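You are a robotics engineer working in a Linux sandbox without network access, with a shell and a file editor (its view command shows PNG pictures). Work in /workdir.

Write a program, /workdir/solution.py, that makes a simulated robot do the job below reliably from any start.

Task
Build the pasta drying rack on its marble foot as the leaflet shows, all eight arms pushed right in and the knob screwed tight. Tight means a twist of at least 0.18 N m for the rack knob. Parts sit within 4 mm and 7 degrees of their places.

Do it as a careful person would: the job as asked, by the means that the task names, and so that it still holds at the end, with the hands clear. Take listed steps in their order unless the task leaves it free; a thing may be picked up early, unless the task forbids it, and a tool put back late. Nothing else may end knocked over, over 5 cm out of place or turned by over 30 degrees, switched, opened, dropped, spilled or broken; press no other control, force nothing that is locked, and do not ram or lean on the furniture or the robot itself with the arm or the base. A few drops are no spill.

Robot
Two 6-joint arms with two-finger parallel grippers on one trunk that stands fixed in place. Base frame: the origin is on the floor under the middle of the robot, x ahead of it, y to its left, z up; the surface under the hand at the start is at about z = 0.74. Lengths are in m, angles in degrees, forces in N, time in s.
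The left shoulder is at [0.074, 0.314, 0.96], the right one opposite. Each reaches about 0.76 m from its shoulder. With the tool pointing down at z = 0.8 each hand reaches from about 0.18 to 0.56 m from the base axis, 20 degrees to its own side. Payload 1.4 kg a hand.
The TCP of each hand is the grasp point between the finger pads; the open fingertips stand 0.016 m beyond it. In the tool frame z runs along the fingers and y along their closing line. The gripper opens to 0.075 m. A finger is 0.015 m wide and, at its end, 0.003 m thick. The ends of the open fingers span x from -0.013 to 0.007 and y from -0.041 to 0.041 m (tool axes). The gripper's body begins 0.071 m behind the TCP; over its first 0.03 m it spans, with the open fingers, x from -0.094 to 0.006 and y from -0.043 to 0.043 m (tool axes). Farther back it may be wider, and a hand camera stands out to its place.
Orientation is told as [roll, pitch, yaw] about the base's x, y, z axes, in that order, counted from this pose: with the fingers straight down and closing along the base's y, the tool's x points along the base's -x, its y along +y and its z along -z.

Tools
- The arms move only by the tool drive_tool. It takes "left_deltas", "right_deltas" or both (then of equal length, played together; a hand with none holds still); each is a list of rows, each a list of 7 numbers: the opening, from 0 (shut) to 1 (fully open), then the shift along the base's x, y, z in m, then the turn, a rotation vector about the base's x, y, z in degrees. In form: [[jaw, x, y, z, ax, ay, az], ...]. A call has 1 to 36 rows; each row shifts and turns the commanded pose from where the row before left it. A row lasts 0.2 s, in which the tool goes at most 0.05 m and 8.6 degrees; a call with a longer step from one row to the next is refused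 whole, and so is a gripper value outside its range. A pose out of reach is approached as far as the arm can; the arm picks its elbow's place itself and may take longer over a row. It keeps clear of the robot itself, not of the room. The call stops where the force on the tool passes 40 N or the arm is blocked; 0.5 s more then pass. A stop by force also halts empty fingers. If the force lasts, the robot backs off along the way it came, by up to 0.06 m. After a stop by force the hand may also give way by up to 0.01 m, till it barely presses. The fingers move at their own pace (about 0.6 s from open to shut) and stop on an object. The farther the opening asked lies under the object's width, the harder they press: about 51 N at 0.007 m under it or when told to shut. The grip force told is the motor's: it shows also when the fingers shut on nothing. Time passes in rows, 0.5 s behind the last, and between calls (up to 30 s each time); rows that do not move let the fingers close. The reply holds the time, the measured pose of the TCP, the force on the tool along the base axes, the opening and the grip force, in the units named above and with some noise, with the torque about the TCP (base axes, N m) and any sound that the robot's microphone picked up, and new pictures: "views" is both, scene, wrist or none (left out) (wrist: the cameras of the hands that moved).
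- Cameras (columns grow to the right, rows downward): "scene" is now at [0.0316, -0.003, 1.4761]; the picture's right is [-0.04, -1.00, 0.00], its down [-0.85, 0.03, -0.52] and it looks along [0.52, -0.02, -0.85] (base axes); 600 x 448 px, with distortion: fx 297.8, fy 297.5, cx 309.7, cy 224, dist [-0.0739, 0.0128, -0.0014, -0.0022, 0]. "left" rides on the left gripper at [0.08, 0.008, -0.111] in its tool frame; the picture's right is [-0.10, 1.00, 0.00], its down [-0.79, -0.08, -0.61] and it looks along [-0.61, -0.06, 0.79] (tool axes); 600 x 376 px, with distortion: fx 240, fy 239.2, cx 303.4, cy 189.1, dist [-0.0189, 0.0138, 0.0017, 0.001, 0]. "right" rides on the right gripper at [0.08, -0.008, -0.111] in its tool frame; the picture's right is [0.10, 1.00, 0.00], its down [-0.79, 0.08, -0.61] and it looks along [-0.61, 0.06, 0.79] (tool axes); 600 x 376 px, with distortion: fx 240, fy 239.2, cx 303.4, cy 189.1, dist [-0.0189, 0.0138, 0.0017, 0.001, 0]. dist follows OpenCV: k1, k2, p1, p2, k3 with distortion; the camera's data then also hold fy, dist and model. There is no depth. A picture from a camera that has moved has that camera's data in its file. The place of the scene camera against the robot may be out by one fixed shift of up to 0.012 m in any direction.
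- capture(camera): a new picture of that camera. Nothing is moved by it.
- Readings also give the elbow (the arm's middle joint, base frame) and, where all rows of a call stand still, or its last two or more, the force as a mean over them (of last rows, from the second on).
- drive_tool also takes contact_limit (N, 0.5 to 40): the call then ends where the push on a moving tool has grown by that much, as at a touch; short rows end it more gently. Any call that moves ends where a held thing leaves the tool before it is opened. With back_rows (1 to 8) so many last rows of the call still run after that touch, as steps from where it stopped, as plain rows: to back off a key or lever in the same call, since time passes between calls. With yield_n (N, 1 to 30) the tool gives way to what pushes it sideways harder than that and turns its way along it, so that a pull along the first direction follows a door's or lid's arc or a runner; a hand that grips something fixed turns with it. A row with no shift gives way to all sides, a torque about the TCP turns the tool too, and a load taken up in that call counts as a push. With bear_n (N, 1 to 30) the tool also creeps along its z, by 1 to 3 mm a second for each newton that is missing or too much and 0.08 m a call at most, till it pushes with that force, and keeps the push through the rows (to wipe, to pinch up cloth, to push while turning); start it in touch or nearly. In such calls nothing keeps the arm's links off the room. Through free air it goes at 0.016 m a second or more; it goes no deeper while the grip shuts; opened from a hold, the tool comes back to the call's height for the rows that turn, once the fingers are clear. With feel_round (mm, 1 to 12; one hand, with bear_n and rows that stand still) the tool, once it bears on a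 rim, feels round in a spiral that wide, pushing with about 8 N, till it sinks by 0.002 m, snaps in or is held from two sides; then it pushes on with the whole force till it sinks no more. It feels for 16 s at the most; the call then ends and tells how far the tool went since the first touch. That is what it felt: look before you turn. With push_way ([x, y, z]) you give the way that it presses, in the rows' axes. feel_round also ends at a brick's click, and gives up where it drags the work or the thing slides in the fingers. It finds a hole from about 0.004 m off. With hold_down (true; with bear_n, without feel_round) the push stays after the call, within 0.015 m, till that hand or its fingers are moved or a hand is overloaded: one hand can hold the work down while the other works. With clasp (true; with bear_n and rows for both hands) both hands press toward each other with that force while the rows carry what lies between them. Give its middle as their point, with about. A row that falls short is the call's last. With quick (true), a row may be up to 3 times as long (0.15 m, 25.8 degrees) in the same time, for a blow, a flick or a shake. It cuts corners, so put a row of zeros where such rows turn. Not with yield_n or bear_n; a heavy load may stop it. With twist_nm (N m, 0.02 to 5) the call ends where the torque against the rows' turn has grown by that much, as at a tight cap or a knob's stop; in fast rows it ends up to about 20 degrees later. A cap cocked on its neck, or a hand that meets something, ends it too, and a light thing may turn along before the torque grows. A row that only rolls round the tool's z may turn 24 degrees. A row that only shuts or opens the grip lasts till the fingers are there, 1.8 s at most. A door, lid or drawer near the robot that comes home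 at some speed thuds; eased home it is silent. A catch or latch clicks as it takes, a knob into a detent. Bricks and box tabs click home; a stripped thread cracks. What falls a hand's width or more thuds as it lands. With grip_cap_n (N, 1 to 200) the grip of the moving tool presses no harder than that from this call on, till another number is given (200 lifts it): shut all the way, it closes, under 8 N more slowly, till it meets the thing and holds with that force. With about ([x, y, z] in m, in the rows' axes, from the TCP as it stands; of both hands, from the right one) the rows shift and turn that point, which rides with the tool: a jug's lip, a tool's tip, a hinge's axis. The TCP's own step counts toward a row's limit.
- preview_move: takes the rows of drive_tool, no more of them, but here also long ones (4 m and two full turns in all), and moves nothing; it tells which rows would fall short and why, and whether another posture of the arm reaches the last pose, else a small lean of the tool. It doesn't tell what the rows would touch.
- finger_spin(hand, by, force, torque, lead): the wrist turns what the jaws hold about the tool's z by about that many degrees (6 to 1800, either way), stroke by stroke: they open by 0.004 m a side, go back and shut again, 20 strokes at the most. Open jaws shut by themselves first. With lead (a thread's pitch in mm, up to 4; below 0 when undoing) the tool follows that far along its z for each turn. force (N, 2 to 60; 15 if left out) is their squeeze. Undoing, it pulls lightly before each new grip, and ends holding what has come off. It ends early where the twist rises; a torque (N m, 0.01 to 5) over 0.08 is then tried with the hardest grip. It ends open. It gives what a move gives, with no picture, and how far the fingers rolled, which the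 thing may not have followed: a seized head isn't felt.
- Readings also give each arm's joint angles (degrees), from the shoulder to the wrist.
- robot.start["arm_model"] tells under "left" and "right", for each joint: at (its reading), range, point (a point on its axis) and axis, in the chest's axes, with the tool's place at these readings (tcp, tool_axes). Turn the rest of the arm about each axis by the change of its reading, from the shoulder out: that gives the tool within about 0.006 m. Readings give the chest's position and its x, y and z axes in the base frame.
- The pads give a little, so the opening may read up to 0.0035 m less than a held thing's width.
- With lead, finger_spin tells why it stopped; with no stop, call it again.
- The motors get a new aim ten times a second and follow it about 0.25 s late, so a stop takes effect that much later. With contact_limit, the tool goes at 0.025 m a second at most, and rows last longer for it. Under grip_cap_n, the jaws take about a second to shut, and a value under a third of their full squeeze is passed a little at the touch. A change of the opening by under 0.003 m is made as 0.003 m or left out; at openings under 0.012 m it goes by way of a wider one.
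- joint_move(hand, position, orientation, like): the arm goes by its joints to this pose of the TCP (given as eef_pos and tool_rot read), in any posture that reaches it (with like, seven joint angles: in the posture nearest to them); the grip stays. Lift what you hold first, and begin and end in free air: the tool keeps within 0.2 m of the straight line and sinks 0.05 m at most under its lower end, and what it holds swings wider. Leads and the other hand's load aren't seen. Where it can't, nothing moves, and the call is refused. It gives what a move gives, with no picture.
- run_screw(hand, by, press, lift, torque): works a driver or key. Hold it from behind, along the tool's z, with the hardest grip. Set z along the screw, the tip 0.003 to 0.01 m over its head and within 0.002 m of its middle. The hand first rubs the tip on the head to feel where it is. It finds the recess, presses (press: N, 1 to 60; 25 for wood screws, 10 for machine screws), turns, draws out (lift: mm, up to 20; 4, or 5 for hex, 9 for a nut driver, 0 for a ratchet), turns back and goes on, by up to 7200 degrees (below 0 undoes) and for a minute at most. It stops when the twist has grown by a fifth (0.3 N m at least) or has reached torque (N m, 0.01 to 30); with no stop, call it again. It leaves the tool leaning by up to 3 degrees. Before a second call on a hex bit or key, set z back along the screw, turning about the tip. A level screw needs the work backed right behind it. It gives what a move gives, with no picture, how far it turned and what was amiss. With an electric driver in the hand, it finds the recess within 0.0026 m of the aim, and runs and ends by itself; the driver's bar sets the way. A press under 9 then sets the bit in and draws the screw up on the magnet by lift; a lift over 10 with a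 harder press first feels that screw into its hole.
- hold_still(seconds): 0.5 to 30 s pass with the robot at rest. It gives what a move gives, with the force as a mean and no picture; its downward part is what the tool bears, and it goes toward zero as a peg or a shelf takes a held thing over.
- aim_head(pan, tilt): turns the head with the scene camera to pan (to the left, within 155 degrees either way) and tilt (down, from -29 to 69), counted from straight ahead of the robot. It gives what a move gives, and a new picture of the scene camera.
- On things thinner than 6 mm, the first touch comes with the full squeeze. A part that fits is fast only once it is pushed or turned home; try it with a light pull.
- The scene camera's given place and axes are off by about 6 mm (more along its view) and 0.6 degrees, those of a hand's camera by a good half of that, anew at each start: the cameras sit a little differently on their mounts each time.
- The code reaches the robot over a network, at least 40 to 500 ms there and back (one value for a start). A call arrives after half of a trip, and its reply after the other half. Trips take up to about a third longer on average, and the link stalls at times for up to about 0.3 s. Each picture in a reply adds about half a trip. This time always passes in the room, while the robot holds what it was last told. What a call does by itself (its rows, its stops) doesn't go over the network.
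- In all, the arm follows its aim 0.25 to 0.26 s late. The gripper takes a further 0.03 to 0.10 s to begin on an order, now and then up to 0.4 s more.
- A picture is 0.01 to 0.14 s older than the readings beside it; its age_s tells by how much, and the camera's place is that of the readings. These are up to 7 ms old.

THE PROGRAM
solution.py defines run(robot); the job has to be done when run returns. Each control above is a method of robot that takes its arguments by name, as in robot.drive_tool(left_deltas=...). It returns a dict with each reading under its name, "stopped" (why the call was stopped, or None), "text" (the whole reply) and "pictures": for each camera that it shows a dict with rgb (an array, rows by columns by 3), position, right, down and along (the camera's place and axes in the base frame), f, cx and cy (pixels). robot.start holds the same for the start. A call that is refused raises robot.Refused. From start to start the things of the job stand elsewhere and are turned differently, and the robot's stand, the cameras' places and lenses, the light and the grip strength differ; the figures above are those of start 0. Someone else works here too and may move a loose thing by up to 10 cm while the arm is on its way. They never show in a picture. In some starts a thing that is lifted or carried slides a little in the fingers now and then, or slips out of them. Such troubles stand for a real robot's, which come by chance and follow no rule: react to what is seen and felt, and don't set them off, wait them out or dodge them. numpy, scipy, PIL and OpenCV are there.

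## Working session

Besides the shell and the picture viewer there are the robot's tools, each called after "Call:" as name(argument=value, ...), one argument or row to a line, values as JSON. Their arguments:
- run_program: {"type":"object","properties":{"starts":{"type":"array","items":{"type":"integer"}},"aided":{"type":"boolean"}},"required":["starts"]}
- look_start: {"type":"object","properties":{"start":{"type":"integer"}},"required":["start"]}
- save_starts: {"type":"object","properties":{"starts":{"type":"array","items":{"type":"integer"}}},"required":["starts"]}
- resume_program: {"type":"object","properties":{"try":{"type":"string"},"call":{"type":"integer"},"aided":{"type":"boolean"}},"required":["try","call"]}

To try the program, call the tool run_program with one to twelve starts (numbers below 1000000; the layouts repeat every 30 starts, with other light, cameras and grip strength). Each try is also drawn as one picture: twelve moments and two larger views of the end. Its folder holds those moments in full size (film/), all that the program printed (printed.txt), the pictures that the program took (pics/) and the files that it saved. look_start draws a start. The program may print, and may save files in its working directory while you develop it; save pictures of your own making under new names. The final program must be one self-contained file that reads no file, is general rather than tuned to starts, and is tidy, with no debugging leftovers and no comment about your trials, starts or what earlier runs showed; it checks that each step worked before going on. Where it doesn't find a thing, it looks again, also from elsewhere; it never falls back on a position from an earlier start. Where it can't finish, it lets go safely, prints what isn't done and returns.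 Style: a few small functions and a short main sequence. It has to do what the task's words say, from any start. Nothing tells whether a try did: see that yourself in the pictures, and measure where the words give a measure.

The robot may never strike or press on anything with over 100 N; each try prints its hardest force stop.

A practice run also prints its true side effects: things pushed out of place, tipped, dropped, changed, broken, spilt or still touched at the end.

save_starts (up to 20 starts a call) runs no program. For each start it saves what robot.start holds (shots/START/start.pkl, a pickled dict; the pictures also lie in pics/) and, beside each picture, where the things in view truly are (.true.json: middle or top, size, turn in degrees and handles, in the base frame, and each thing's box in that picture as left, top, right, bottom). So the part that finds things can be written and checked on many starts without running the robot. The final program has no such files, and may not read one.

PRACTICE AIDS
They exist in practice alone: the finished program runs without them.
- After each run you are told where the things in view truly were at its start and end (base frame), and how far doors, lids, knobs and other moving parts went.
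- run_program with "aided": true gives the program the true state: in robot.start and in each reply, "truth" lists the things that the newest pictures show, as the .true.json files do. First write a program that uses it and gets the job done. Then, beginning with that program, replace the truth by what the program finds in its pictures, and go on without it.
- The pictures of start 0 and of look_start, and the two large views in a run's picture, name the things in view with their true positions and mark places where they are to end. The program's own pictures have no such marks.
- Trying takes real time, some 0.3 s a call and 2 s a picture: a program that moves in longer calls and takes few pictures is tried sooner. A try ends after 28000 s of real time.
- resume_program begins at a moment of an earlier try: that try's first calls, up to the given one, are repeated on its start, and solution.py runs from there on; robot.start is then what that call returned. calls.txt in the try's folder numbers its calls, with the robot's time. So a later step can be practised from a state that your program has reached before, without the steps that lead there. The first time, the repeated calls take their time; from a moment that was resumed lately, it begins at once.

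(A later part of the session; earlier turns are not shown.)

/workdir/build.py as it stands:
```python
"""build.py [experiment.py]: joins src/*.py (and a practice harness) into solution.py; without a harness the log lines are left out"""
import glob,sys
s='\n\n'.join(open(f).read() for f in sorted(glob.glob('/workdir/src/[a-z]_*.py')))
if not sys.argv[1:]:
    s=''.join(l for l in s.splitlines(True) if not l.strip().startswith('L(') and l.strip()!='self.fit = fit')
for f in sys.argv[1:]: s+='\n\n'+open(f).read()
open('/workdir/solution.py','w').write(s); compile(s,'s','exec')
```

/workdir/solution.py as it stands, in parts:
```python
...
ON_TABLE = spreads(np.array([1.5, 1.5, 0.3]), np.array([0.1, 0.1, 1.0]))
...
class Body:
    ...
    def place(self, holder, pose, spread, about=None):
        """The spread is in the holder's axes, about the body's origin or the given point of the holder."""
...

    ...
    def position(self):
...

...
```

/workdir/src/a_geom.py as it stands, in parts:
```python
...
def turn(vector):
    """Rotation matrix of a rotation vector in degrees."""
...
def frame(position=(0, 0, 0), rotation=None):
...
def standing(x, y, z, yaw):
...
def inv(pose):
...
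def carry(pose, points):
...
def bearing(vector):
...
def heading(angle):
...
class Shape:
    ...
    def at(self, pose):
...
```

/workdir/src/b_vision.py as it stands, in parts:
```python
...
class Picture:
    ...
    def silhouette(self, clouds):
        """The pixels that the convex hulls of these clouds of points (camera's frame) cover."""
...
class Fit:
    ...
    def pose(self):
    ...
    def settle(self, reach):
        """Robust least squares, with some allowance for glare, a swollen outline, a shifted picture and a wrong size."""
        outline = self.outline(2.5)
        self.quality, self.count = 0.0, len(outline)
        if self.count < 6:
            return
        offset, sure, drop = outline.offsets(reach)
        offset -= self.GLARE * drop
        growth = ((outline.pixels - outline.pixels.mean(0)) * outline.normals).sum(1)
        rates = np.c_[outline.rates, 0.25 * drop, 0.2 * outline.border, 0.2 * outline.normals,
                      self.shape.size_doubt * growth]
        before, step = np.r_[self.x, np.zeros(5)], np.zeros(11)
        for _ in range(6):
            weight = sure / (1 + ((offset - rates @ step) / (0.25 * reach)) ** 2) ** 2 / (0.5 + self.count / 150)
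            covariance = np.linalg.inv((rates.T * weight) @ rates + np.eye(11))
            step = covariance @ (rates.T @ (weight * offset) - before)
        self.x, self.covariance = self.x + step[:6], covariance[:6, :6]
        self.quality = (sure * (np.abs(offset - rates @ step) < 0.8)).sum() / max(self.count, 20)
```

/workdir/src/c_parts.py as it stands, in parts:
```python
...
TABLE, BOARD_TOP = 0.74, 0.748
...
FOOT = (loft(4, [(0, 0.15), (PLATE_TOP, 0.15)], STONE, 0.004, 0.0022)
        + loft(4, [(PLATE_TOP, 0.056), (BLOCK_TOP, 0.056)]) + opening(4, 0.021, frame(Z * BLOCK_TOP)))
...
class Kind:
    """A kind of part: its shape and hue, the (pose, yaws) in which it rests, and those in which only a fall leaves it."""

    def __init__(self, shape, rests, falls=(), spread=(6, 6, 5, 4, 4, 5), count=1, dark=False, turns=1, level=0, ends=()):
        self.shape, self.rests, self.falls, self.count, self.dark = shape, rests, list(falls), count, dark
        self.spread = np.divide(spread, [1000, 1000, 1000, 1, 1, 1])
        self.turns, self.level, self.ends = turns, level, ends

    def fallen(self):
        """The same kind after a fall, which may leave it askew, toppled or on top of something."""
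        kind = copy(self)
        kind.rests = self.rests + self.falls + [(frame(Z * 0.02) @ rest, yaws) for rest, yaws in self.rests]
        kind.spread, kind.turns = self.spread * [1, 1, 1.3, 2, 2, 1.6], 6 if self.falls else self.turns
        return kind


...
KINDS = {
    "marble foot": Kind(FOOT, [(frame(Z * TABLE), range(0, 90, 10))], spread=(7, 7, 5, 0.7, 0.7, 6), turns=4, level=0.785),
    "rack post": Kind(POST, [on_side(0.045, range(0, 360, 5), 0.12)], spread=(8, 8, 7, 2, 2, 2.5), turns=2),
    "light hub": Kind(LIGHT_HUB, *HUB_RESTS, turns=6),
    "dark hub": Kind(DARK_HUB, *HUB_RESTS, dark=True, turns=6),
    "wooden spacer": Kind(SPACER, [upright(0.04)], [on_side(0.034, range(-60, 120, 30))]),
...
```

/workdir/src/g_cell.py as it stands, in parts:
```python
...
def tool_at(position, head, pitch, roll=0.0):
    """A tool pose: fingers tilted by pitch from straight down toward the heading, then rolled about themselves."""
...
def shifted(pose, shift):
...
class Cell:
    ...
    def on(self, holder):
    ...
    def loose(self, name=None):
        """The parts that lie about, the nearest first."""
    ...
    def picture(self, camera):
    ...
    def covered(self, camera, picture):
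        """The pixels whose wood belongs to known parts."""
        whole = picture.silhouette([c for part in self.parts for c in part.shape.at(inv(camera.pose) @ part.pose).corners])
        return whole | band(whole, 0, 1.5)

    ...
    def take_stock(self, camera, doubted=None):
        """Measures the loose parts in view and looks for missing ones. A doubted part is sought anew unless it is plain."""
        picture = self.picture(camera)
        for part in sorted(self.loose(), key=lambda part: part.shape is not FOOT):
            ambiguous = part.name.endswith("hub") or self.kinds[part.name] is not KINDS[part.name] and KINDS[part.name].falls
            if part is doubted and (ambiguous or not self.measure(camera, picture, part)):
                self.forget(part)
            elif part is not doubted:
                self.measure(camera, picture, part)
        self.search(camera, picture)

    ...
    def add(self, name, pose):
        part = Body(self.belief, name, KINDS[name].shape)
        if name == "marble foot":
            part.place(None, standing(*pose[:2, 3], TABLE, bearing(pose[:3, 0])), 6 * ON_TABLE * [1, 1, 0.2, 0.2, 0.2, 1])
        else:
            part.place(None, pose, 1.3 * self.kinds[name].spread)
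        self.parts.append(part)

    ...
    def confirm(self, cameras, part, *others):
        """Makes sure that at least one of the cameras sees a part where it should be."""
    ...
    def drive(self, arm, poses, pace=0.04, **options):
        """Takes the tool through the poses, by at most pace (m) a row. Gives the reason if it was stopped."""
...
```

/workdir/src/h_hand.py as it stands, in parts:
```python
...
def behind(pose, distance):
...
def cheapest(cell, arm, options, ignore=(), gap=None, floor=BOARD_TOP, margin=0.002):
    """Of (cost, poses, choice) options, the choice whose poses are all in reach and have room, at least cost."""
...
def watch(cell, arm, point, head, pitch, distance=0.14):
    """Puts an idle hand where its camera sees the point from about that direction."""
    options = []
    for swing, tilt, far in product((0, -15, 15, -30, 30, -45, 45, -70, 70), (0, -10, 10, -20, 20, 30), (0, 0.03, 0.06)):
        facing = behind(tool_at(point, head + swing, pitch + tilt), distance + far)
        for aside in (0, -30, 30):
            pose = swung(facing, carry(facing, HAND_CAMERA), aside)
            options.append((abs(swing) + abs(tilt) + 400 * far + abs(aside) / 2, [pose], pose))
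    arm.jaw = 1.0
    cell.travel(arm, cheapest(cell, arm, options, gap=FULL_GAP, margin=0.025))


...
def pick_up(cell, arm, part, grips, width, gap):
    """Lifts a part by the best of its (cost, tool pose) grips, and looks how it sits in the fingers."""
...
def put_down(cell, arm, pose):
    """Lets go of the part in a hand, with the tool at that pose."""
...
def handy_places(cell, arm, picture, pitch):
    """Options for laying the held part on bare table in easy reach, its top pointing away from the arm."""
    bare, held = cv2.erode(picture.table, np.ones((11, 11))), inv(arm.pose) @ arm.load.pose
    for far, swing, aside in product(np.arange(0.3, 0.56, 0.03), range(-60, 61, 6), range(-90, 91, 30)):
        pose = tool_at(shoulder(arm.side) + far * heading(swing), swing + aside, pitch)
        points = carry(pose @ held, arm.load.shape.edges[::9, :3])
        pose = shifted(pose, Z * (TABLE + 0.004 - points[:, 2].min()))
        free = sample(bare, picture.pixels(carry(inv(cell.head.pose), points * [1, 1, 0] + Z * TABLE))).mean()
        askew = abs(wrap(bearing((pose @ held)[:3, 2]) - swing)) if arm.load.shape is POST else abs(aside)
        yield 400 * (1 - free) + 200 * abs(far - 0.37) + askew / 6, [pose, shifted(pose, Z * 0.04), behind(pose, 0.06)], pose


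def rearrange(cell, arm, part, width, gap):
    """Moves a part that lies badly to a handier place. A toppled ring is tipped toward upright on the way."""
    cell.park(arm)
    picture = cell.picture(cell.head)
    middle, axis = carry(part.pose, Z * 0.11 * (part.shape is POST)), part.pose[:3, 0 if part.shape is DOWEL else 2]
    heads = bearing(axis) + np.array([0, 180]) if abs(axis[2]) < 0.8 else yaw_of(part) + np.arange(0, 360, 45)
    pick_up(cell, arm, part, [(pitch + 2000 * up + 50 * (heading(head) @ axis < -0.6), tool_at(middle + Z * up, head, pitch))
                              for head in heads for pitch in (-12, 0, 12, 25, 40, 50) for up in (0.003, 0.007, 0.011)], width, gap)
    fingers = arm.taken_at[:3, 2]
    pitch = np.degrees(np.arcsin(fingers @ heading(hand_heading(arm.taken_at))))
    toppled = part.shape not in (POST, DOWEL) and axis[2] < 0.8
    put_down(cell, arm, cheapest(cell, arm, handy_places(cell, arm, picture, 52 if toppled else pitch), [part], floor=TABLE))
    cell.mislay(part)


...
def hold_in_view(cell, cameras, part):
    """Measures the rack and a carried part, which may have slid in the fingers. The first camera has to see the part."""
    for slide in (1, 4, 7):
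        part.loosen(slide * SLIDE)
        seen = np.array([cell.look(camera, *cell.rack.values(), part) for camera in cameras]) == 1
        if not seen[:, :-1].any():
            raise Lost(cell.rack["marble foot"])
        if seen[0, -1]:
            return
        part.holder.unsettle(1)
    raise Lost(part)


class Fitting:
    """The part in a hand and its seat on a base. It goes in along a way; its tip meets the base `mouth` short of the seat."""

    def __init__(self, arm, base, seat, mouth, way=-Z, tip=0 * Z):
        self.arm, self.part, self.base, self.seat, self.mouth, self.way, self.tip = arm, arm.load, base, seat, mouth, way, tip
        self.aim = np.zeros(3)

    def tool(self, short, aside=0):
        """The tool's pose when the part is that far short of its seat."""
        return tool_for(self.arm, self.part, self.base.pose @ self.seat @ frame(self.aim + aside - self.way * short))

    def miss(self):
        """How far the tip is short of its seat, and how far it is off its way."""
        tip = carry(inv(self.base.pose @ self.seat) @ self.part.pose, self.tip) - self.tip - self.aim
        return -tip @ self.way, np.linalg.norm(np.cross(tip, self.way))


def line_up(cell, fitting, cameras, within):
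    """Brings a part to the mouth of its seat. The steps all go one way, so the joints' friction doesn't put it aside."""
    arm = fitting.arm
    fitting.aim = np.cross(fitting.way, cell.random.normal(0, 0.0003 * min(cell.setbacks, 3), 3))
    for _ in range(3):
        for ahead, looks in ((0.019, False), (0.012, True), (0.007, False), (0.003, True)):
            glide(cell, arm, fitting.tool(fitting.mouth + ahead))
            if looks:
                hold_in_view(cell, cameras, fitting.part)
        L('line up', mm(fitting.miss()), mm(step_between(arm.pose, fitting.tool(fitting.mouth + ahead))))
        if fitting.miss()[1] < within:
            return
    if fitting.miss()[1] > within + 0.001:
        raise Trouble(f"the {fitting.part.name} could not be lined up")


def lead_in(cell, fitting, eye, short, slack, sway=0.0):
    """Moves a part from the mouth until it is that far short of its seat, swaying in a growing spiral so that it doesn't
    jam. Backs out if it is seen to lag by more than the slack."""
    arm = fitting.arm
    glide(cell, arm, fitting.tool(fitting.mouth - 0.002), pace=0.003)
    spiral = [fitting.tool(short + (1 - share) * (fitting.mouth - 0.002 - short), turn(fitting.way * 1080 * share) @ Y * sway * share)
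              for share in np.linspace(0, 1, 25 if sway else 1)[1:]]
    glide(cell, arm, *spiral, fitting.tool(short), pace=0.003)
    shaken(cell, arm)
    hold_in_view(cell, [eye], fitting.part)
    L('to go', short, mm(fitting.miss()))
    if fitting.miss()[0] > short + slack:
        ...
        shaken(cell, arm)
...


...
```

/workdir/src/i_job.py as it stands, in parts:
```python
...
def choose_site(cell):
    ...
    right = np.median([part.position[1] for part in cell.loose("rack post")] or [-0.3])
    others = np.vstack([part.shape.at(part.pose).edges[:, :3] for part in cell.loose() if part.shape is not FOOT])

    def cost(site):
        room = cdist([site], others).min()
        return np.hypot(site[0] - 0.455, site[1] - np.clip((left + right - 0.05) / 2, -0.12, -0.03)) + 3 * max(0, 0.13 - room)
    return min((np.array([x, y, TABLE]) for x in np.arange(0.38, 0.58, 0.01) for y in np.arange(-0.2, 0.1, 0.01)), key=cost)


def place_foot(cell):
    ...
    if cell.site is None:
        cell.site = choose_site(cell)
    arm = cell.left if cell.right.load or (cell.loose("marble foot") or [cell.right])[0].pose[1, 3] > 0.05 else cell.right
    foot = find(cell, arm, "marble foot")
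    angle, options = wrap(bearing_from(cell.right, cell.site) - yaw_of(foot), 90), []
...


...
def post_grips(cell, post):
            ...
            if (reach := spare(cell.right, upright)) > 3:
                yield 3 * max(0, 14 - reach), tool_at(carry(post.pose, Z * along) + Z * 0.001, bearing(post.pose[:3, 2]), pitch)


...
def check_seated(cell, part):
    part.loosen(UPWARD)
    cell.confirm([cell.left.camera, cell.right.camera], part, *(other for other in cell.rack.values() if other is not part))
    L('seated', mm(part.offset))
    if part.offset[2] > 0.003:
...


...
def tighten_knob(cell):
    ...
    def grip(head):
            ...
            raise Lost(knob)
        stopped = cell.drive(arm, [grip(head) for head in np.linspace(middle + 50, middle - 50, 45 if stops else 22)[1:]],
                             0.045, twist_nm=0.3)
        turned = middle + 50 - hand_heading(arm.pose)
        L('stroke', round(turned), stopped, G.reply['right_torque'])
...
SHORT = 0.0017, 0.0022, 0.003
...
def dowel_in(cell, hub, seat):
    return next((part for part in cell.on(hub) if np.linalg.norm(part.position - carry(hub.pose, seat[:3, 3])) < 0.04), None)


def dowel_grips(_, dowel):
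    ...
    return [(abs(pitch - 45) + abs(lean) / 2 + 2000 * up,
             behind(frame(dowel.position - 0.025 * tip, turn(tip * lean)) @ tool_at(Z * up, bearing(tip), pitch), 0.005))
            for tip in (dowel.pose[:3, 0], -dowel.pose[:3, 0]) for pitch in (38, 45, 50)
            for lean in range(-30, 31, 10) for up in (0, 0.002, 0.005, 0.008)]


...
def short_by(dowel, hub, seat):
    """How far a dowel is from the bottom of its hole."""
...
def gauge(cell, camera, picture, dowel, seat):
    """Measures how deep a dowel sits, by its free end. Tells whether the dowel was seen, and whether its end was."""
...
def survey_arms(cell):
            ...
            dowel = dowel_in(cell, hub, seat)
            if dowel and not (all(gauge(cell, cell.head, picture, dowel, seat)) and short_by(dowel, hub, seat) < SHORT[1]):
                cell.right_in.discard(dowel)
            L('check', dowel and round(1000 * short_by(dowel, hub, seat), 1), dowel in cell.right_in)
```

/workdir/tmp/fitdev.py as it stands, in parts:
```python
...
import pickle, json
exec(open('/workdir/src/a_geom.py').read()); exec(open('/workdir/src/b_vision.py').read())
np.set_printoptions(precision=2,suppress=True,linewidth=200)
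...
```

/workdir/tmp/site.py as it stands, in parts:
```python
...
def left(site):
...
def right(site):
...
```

```bash
cd /workdir && cp -r src src_old6 && python3 - <<'E'
import ast,glob
def rep(p,pairs):
    s=open(p).read()
    for a,b in pairs:
        assert s.count(a)==1,(p,a,s.count(a))
        s=s.replace(a,b)
    open(p,'w').write(s)
rep('src/b_vision.py',[('"""Robust least squares, with some allowance for glare, a swollen outline, a shifted picture and a wrong size."""',
 '"""Robust least squares, allowing for glare, a swollen outline, a shifted picture and a wrong size."""')])
rep('src/c_parts.py',[('"""A kind of part: its shape and hue, the (pose, yaws) in which it rests, and those in which only a fall leaves it."""',
 '"""A kind of part: its shape and hue, the (pose, yaws) in which it rests, and those that only a fall gives."""'),
 ('spread=(6, 6, 5, 4, 4, 5), count=1, dark=False, turns=1, level=0, ends=()):','spread=(6, 6, 5, 4, 4, 5), count=1, dark=False, turns=1, level=0,\n                 ends=()):'),
 ('spread=(7, 7, 5, 0.7, 0.7, 6), turns=4, level=0.785),','spread=(7, 7, 5, 0.7, 0.7, 6), turns=4,\n                        level=0.785),')])
rep('src/g_cell.py',[('''        whole = picture.silhouette([c for part in self.parts for c in part.shape.at(inv(camera.pose) @ part.pose).corners])
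''','''        whole = picture.silhouette([corners for part in self.parts
                                    for corners in part.shape.at(inv(camera.pose) @ part.pose).corners])
'''),
 ('"""Measures the loose parts in view and looks for missing ones. A doubted part is sought anew unless it is plain."""',
  '"""Measures the loose parts in view and seeks missing ones. A doubted part is sought anew unless plain."""'),
 ('''            ambiguous = part.name.endswith("hub") or self.kinds[part.name] is not KINDS[part.name] and KINDS[part.name].falls
''','''            kind = self.kinds[part.name]
            ambiguous = part.name.endswith("hub") or (kind is not KINDS[part.name] and kind.falls)
'''),
 ('''            part.place(None, standing(*pose[:2, 3], TABLE, bearing(pose[:3, 0])), 6 * ON_TABLE * [1, 1, 0.2, 0.2, 0.2, 1])
''','''            level = standing(*pose[:2, 3], TABLE, bearing(pose[:3, 0]))
            part.place(None, level, 6 * ON_TABLE * [1, 1, 0.2, 0.2, 0.2, 1])
''')])
rep('src/h_hand.py',[('''    for swing, tilt, far in product((0, -15, 15, -30, 30, -45, 45, -70, 70), (0, -10, 10, -20, 20, 30), (0, 0.03, 0.06)):
''','''    swings, tilts = (0, -15, 15, -30, 30, -45, 45, -70, 70), (0, -10, 10, -20, 20, 30)
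    for swing, tilt, far in product(swings, tilts, (0, 0.03, 0.06)):
'''),
('''        yield 400 * (1 - free) + 200 * abs(far - 0.37) + askew / 6, [pose, shifted(pose, Z * 0.04), behind(pose, 0.06)], pose
''','''        cost = 400 * (1 - free) + 200 * abs(far - 0.37) + askew / 6
        yield cost, [pose, shifted(pose, Z * 0.04), behind(pose, 0.06)], pose
'''),
('''    pick_up(cell, arm, part, [(pitch + 2000 * up + 50 * (heading(head) @ axis < -0.6), tool_at(middle + Z * up, head, pitch))
                              for head in heads for pitch in (-12, 0, 12, 25, 40, 50) for up in (0.003, 0.007, 0.011)], width, gap)
''','''    grips = [(pitch + 2000 * up + 50 * (heading(head) @ axis < -0.6), tool_at(middle + Z * up, head, pitch))
             for head, pitch, up in product(heads, (-12, 0, 12, 25, 40, 50), (0.003, 0.007, 0.011))]
    pick_up(cell, arm, part, grips, width, gap)
'''),
('''    put_down(cell, arm, cheapest(cell, arm, handy_places(cell, arm, picture, 52 if toppled else pitch), [part], floor=TABLE))
''','''    places = handy_places(cell, arm, picture, 52 if toppled else pitch)
    put_down(cell, arm, cheapest(cell, arm, places, [part], floor=TABLE))
'''),
('"""Measures the rack and a carried part, which may have slid in the fingers. The first camera has to see the part."""',
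 '"""Measures the rack and a carried part, which may have slid in the fingers. The first camera must see it."""'),
('"""The part in a hand and its seat on a base. It goes in along a way; its tip meets the base `mouth` short of the seat."""',
 '"""A held part and its seat on a base. It goes in along a way; its tip meets the base `mouth` short of the seat."""'),
('''        self.arm, self.part, self.base, self.seat, self.mouth, self.way, self.tip = arm, arm.load, base, seat, mouth, way, tip
        self.aim = np.zeros(3)
''','''        self.arm, self.part, self.base, self.seat = arm, arm.load, base, seat
        self.mouth, self.way, self.tip, self.aim = mouth, way, tip, np.zeros(3)
'''),
('''"""Brings a part to the mouth of its seat. The steps all go one way, so the joints' friction doesn't put it aside."""''',
 '''"""Brings a part to its seat's mouth. The steps all go one way, so the joints' friction doesn't put it aside."""'''),
('''    """Moves a part from the mouth until it is that far short of its seat, swaying in a growing spiral so that it doesn't
    jam. Backs''','''    """Moves a part from the mouth until it is that far short of its seat, swaying in a growing spiral so that it
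    doesn't jam. Backs'''),
('''    spiral = [fitting.tool(short + (1 - share) * (fitting.mouth - 0.002 - short), turn(fitting.way * 1080 * share) @ Y * sway * share)
''','''    spiral = [fitting.tool(short + (1 - share) * (fitting.mouth - 0.002 - short),
                           turn(fitting.way * 1080 * share) @ Y * sway * share)
''')])
rep('src/i_job.py',[('''        return np.hypot(site[0] - 0.455, site[1] - np.clip((left + right - 0.05) / 2, -0.12, -0.03)) + 3 * max(0, 0.13 - room)
    return min((np.array([x, y, TABLE]) for x in np.arange(0.38, 0.58, 0.01) for y in np.arange(-0.2, 0.1, 0.01)), key=cost)
''','''        return np.hypot(site[0] - 0.455, site[1] - middle) + 3 * max(0, 0.13 - room)
    return min(map(np.array, product(np.arange(0.38, 0.58, 0.01), np.arange(-0.2, 0.1, 0.01), [TABLE])), key=cost)
'''),
('''    others = np.vstack([part.shape.at(part.pose).edges[:, :3] for part in cell.loose() if part.shape is not FOOT])
''','''    middle = np.clip((left + right - 0.05) / 2, -0.12, -0.03)
    others = np.vstack([part.shape.at(part.pose).edges[:, :3] for part in cell.loose() if part.shape is not FOOT])
'''),
('''    arm = cell.left if cell.right.load or (cell.loose("marble foot") or [cell.right])[0].pose[1, 3] > 0.05 else cell.right
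''','''    on_left = any(foot.position[1] > 0.05 for foot in cell.loose("marble foot"))
    arm = cell.left if on_left or cell.right.load else cell.right
'''),
('''                yield 3 * max(0, 14 - reach), tool_at(carry(post.pose, Z * along) + Z * 0.001, bearing(post.pose[:3, 2]), pitch)
''','''                point = carry(post.pose, Z * along) + Z * 0.001
                yield 3 * max(0, 14 - reach), tool_at(point, bearing(post.pose[:3, 2]), pitch)
'''),
('''    cell.confirm([cell.left.camera, cell.right.camera], part, *(other for other in cell.rack.values() if other is not part))
''','''    others = [other for other in cell.rack.values() if other is not part]
    cell.confirm([cell.left.camera, cell.right.camera], part, *others)
'''),
('''        stopped = cell.drive(arm, [grip(head) for head in np.linspace(middle + 50, middle - 50, 45 if stops else 22)[1:]],
                             0.045, twist_nm=0.3)
''','''        stroke = [grip(head) for head in np.linspace(middle + 50, middle - 50, 45 if stops else 22)[1:]]
        stopped = cell.drive(arm, stroke, 0.045, twist_nm=0.3)
'''),
('''    return next((part for part in cell.on(hub) if np.linalg.norm(part.position - carry(hub.pose, seat[:3, 3])) < 0.04), None)
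''','''    middle = carry(hub.pose, seat[:3, 3])
    return next((part for part in cell.on(hub) if np.linalg.norm(part.position - middle) < 0.04), None)
'''),
('''             behind(frame(dowel.position - 0.025 * tip, turn(tip * lean)) @ tool_at(Z * up, bearing(tip), pitch), 0.005))
''','''             frame(dowel.position - 0.025 * tip, turn(tip * lean))
             @ behind(tool_at(Z * up, bearing(tip), pitch), 0.005))
'''),
('''            if dowel and not (all(gauge(cell, cell.head, picture, dowel, seat)) and short_by(dowel, hub, seat) < SHORT[1]):
''','''            seen = dowel and all(gauge(cell, cell.head, picture, dowel, seat))
            if not seen or short_by(dowel, hub, seat) >= SHORT[1]:
''')])
E
python3 build.py; awk 'length>120{print FILENAME": "FNR": "length}' solution.py; wc solution.py; ls tmp | head -50; sed -n 120,145p src/a_geom.py; cat src/d_arm.py
```

```text
 1818 10239 84200 solution.py
a.png
am.py
b.png
ba.py
base.py
col.py
crad.py
crop.py
data.py
det.py
det120.pkl
det121.pkl
det122.pkl
det123.pkl
det124.pkl
det125.pkl
det126.pkl
det127.pkl
det128.pkl
det129.pkl
det130.pkl
det131.pkl
det132.pkl
det133.pkl
det134.pkl
det135.pkl
det136.pkl
det137.pkl
det138.pkl
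det139.pkl
det140.pkl
det141.pkl
det142.pkl
det143.pkl
det144.pkl
det145.pkl
det146.pkl
det147.pkl
det148.pkl
det149.pkl
detshow.py
fallen.py
far.py
fitdev.py
g.py
g1.py
g2.py
g3.py
hue.pkl
hue.py

def loft(sides, levels, material=WOOD, step=0.002, bevel=0.0):
    """A convex body along z, from (height, width) levels. Blunt edges show only in its outline."""
    rings = [ring(sides, width, bevel) + Z * z for z, width in levels]
    count = len(rings[0])
    faces = [np.tile(-Z, (count, 1))]
    faces += [unit(np.cross(np.roll(a, -1, 0) - a, b - a)) for a, b in zip(rings, rings[1:])]
    faces += [np.tile(Z, (count, 1))]
    rows = []
    for k, corners in enumerate(rings):
        for i in range(count):
            below, above = faces[k][i], faces[k + 1][i]
            rows.append(edge_rows(corners[i], corners[(i + 1) % count], below, above,
                                  below @ above > 0.6, material, step))
            if k:
                rows.append(edge_rows(rings[k - 1][i], corners[i], faces[k][i - 1], below,
                                      sides > 8 or bevel > 0, material, step))
    corners = np.vstack(rings)
    return Shape(np.vstack(rows), [hull_planes(corners)], [corners] * (material == WOOD))


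def opening(sides, width, pose, step=0.002):
    """The rim of a hole in the face whose outward normal is the pose's z."""
    corners = ring(sides, width)
    rows = [edge_rows(a, b, Z, Z, False, BORE, step) for a, b in zip(corners, np.roll(corners, -1, 0))]
    return Shape(np.vstack(rows)).at(pose)
# ---------------------------------------------------------------- an arm's build

UPPER_ARM, FOREARM, WRIST_LINK = np.array([0, 0, 0.264]), np.array([0.245, 0, 0.06]), 0.074
WRIST_TO_TCP = np.array([0.044, 0, 0.166])
JOINT_RANGE = np.array([[-140, 140], [-88, 118], [-88, 85], [-88, 88], [-88, 88], [-118, 118]], float)
JOINT_AXES = (Z, Y, Y, Y, Z, X)
LINKS = (0.02 * X, UPPER_ARM, FOREARM, WRIST_LINK * X, 0 * X, turn(Y * 90) @ WRIST_TO_TCP)
FULL_GAP = 0.075
HAND_CAMERA = np.array([0.085, 0, -0.12])
STAND = np.array([[1, 0, 0, -0.17], [0, 0, 1, -0.862], [0, 1, 0, -0.435], [0, -1, 0, -0.435]])


def shoulder(side):
    return np.array([0.06, 0.3 * side, 0.96])


def linkage(joints, side):
    """The tool's pose, with a point on each joint's axis and those axes."""
    rotation, points, axes = np.eye(3), [shoulder(side)], []
    for angle, axis, link in zip(joints, JOINT_AXES, LINKS):
        axes.append(rotation @ axis)
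        rotation = rotation @ turn(axis * angle)
        points.append(points[-1] + rotation @ link)
    return frame(points[-1], rotation @ ALONG_X[:3, :3]), np.array(points[:-1]), np.array(axes)


def joints_for(pose, side):
    """Joint angles for a tool pose, and the degrees to spare to the nearest limit (below 0: out of reach)."""
    wrist = carry(pose, -WRIST_TO_TCP) - shoulder(side)
    swing = bearing(wrist)
    back = turn(Z * -swing)
    tool = back @ pose[:3, :3] @ ALONG_X[:3, :3].T
    pitch, yaw = np.degrees([np.arctan2(-tool[2, 0], tool[0, 0]), np.arcsin(np.clip(tool[1, 0], -1, 1))])
    roll = np.degrees(np.arctan2(-tool[1, 2], tool[1, 1]))
    far, _, high = back @ wrist - LINKS[0] - turn(Y * pitch) @ LINKS[3]
    span, upper, fore = np.hypot(far, high), UPPER_ARM[2], np.linalg.norm(FOREARM)
    cosines = [(upper ** 2 + span ** 2 - fore ** 2) / (2 * upper * span),
               (span ** 2 - upper ** 2 - fore ** 2) / (2 * upper * fore)]
    lift, bend = np.degrees(np.arccos(np.clip(cosines, -1, 1)))
    lean, elbow = bearing((high, far)) - lift, bend - bearing(FOREARM[::-2])
    joints = np.array([swing, lean, elbow, wrap(pitch - lean - elbow), yaw, roll])
    spare = np.minimum(joints - JOINT_RANGE[:, 0], JOINT_RANGE[:, 1] - joints).min()
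    return joints, min(spare, (upper + fore - span - 0.002) * 1000)


def beads(a, b, radius, spacing=1.0):
    count = int(np.ceil(np.linalg.norm(np.subtract(b, a)) / radius / spacing)) + 1
    return np.c_[np.linspace(a, b, count), np.full(count, radius)]


FINGER = np.vstack([beads((0.007 - r, r, z), (far + r, r, z), r, 1.3) for z, far, r in (
    (0.014, -0.001, 0.002), (0.010, -0.005, 0.0025), (0.005, -0.009, 0.003), (0.0, -0.014, 0.004),
    (-0.006, -0.022, 0.005), (-0.013, -0.032, 0.0065), (-0.021, -0.046, 0.009), (-0.032, -0.075, 0.012))])
PALM = np.vstack([beads((x, -0.048, -0.064), (x, 0.048, -0.064), 0.021) for x in (-0.012, -0.044, -0.076)]
                 + [beads((-0.044, 0, -0.09), (-0.044, 0, -0.18), 0.033)])


def hand_balls(gap, side):
    """Balls (x, y, z, radius) that fill the gripper and its camera, in the tool's frame."""
    finger = FINGER + [0, gap / 2, 0, 0]
    camera = HAND_CAMERA + Y * 0.008 * side
    return np.vstack([finger, finger * [1, -1, 1, 1], PALM, beads(camera, (-0.01, 0, -0.1), 0.01), [*camera, 0.022]])


def link_balls(joints, side):
    _, points, axes = linkage(joints, side)
    knuckle = points[2] + 0.06 * unit(turn(axes[2] * -76) @ (points[3] - points[2]))
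    return np.vstack([beads(points[1], points[2], 0.045), beads(knuckle, points[3], 0.043),
                      beads(points[4], points[4] + 0.045 * axes[4], 0.034)])


def column_balls(side):
    return beads(shoulder(side) - Z * 0.09, shoulder(side) + Z * 0.02, 0.068)


def room_between(balls, others):
    return (cdist(balls[:, :3], others[:, :3]) - others[:, 3] - balls[:, 3:]).min()


def moved(balls, pose):
    return np.c_[carry(pose, balls[:, :3]), balls[:, 3]]
```

```bash
cd /workdir && cat > tmp/lint.py <<'E'
import symtable,builtins,ast,re
s=open('/workdir/solution.py').read(); t=symtable.symtable(s,'s','exec')
top={x.get_name() for x in t.get_symbols() if x.is_assigned() or x.is_imported()}
def walk(t):
    for x in t.get_symbols():
        if x.is_global() and x.is_referenced() and x.get_name() not in top and not hasattr(builtins,x.get_name()): print('undefined',t.get_name(),x.get_name())
    for c in t.get_children(): walk(c)
walk(t)
for n in top:
    if len(re.findall(r'\b'+n+r'\b',s))<2: print('unused',n)
print('open(' in s, 'truth' in s, len(s.splitlines()))
E
python3 tmp/lint.py && python3 -c "
import importlib.util as u;sp=u.spec_from_file_location('s','solution.py');m=u.module_from_spec(sp);sp.loader.exec_module(m);print('ok')" && cp solution.py final_v1.py
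```

```text
False False 1818
ok
```

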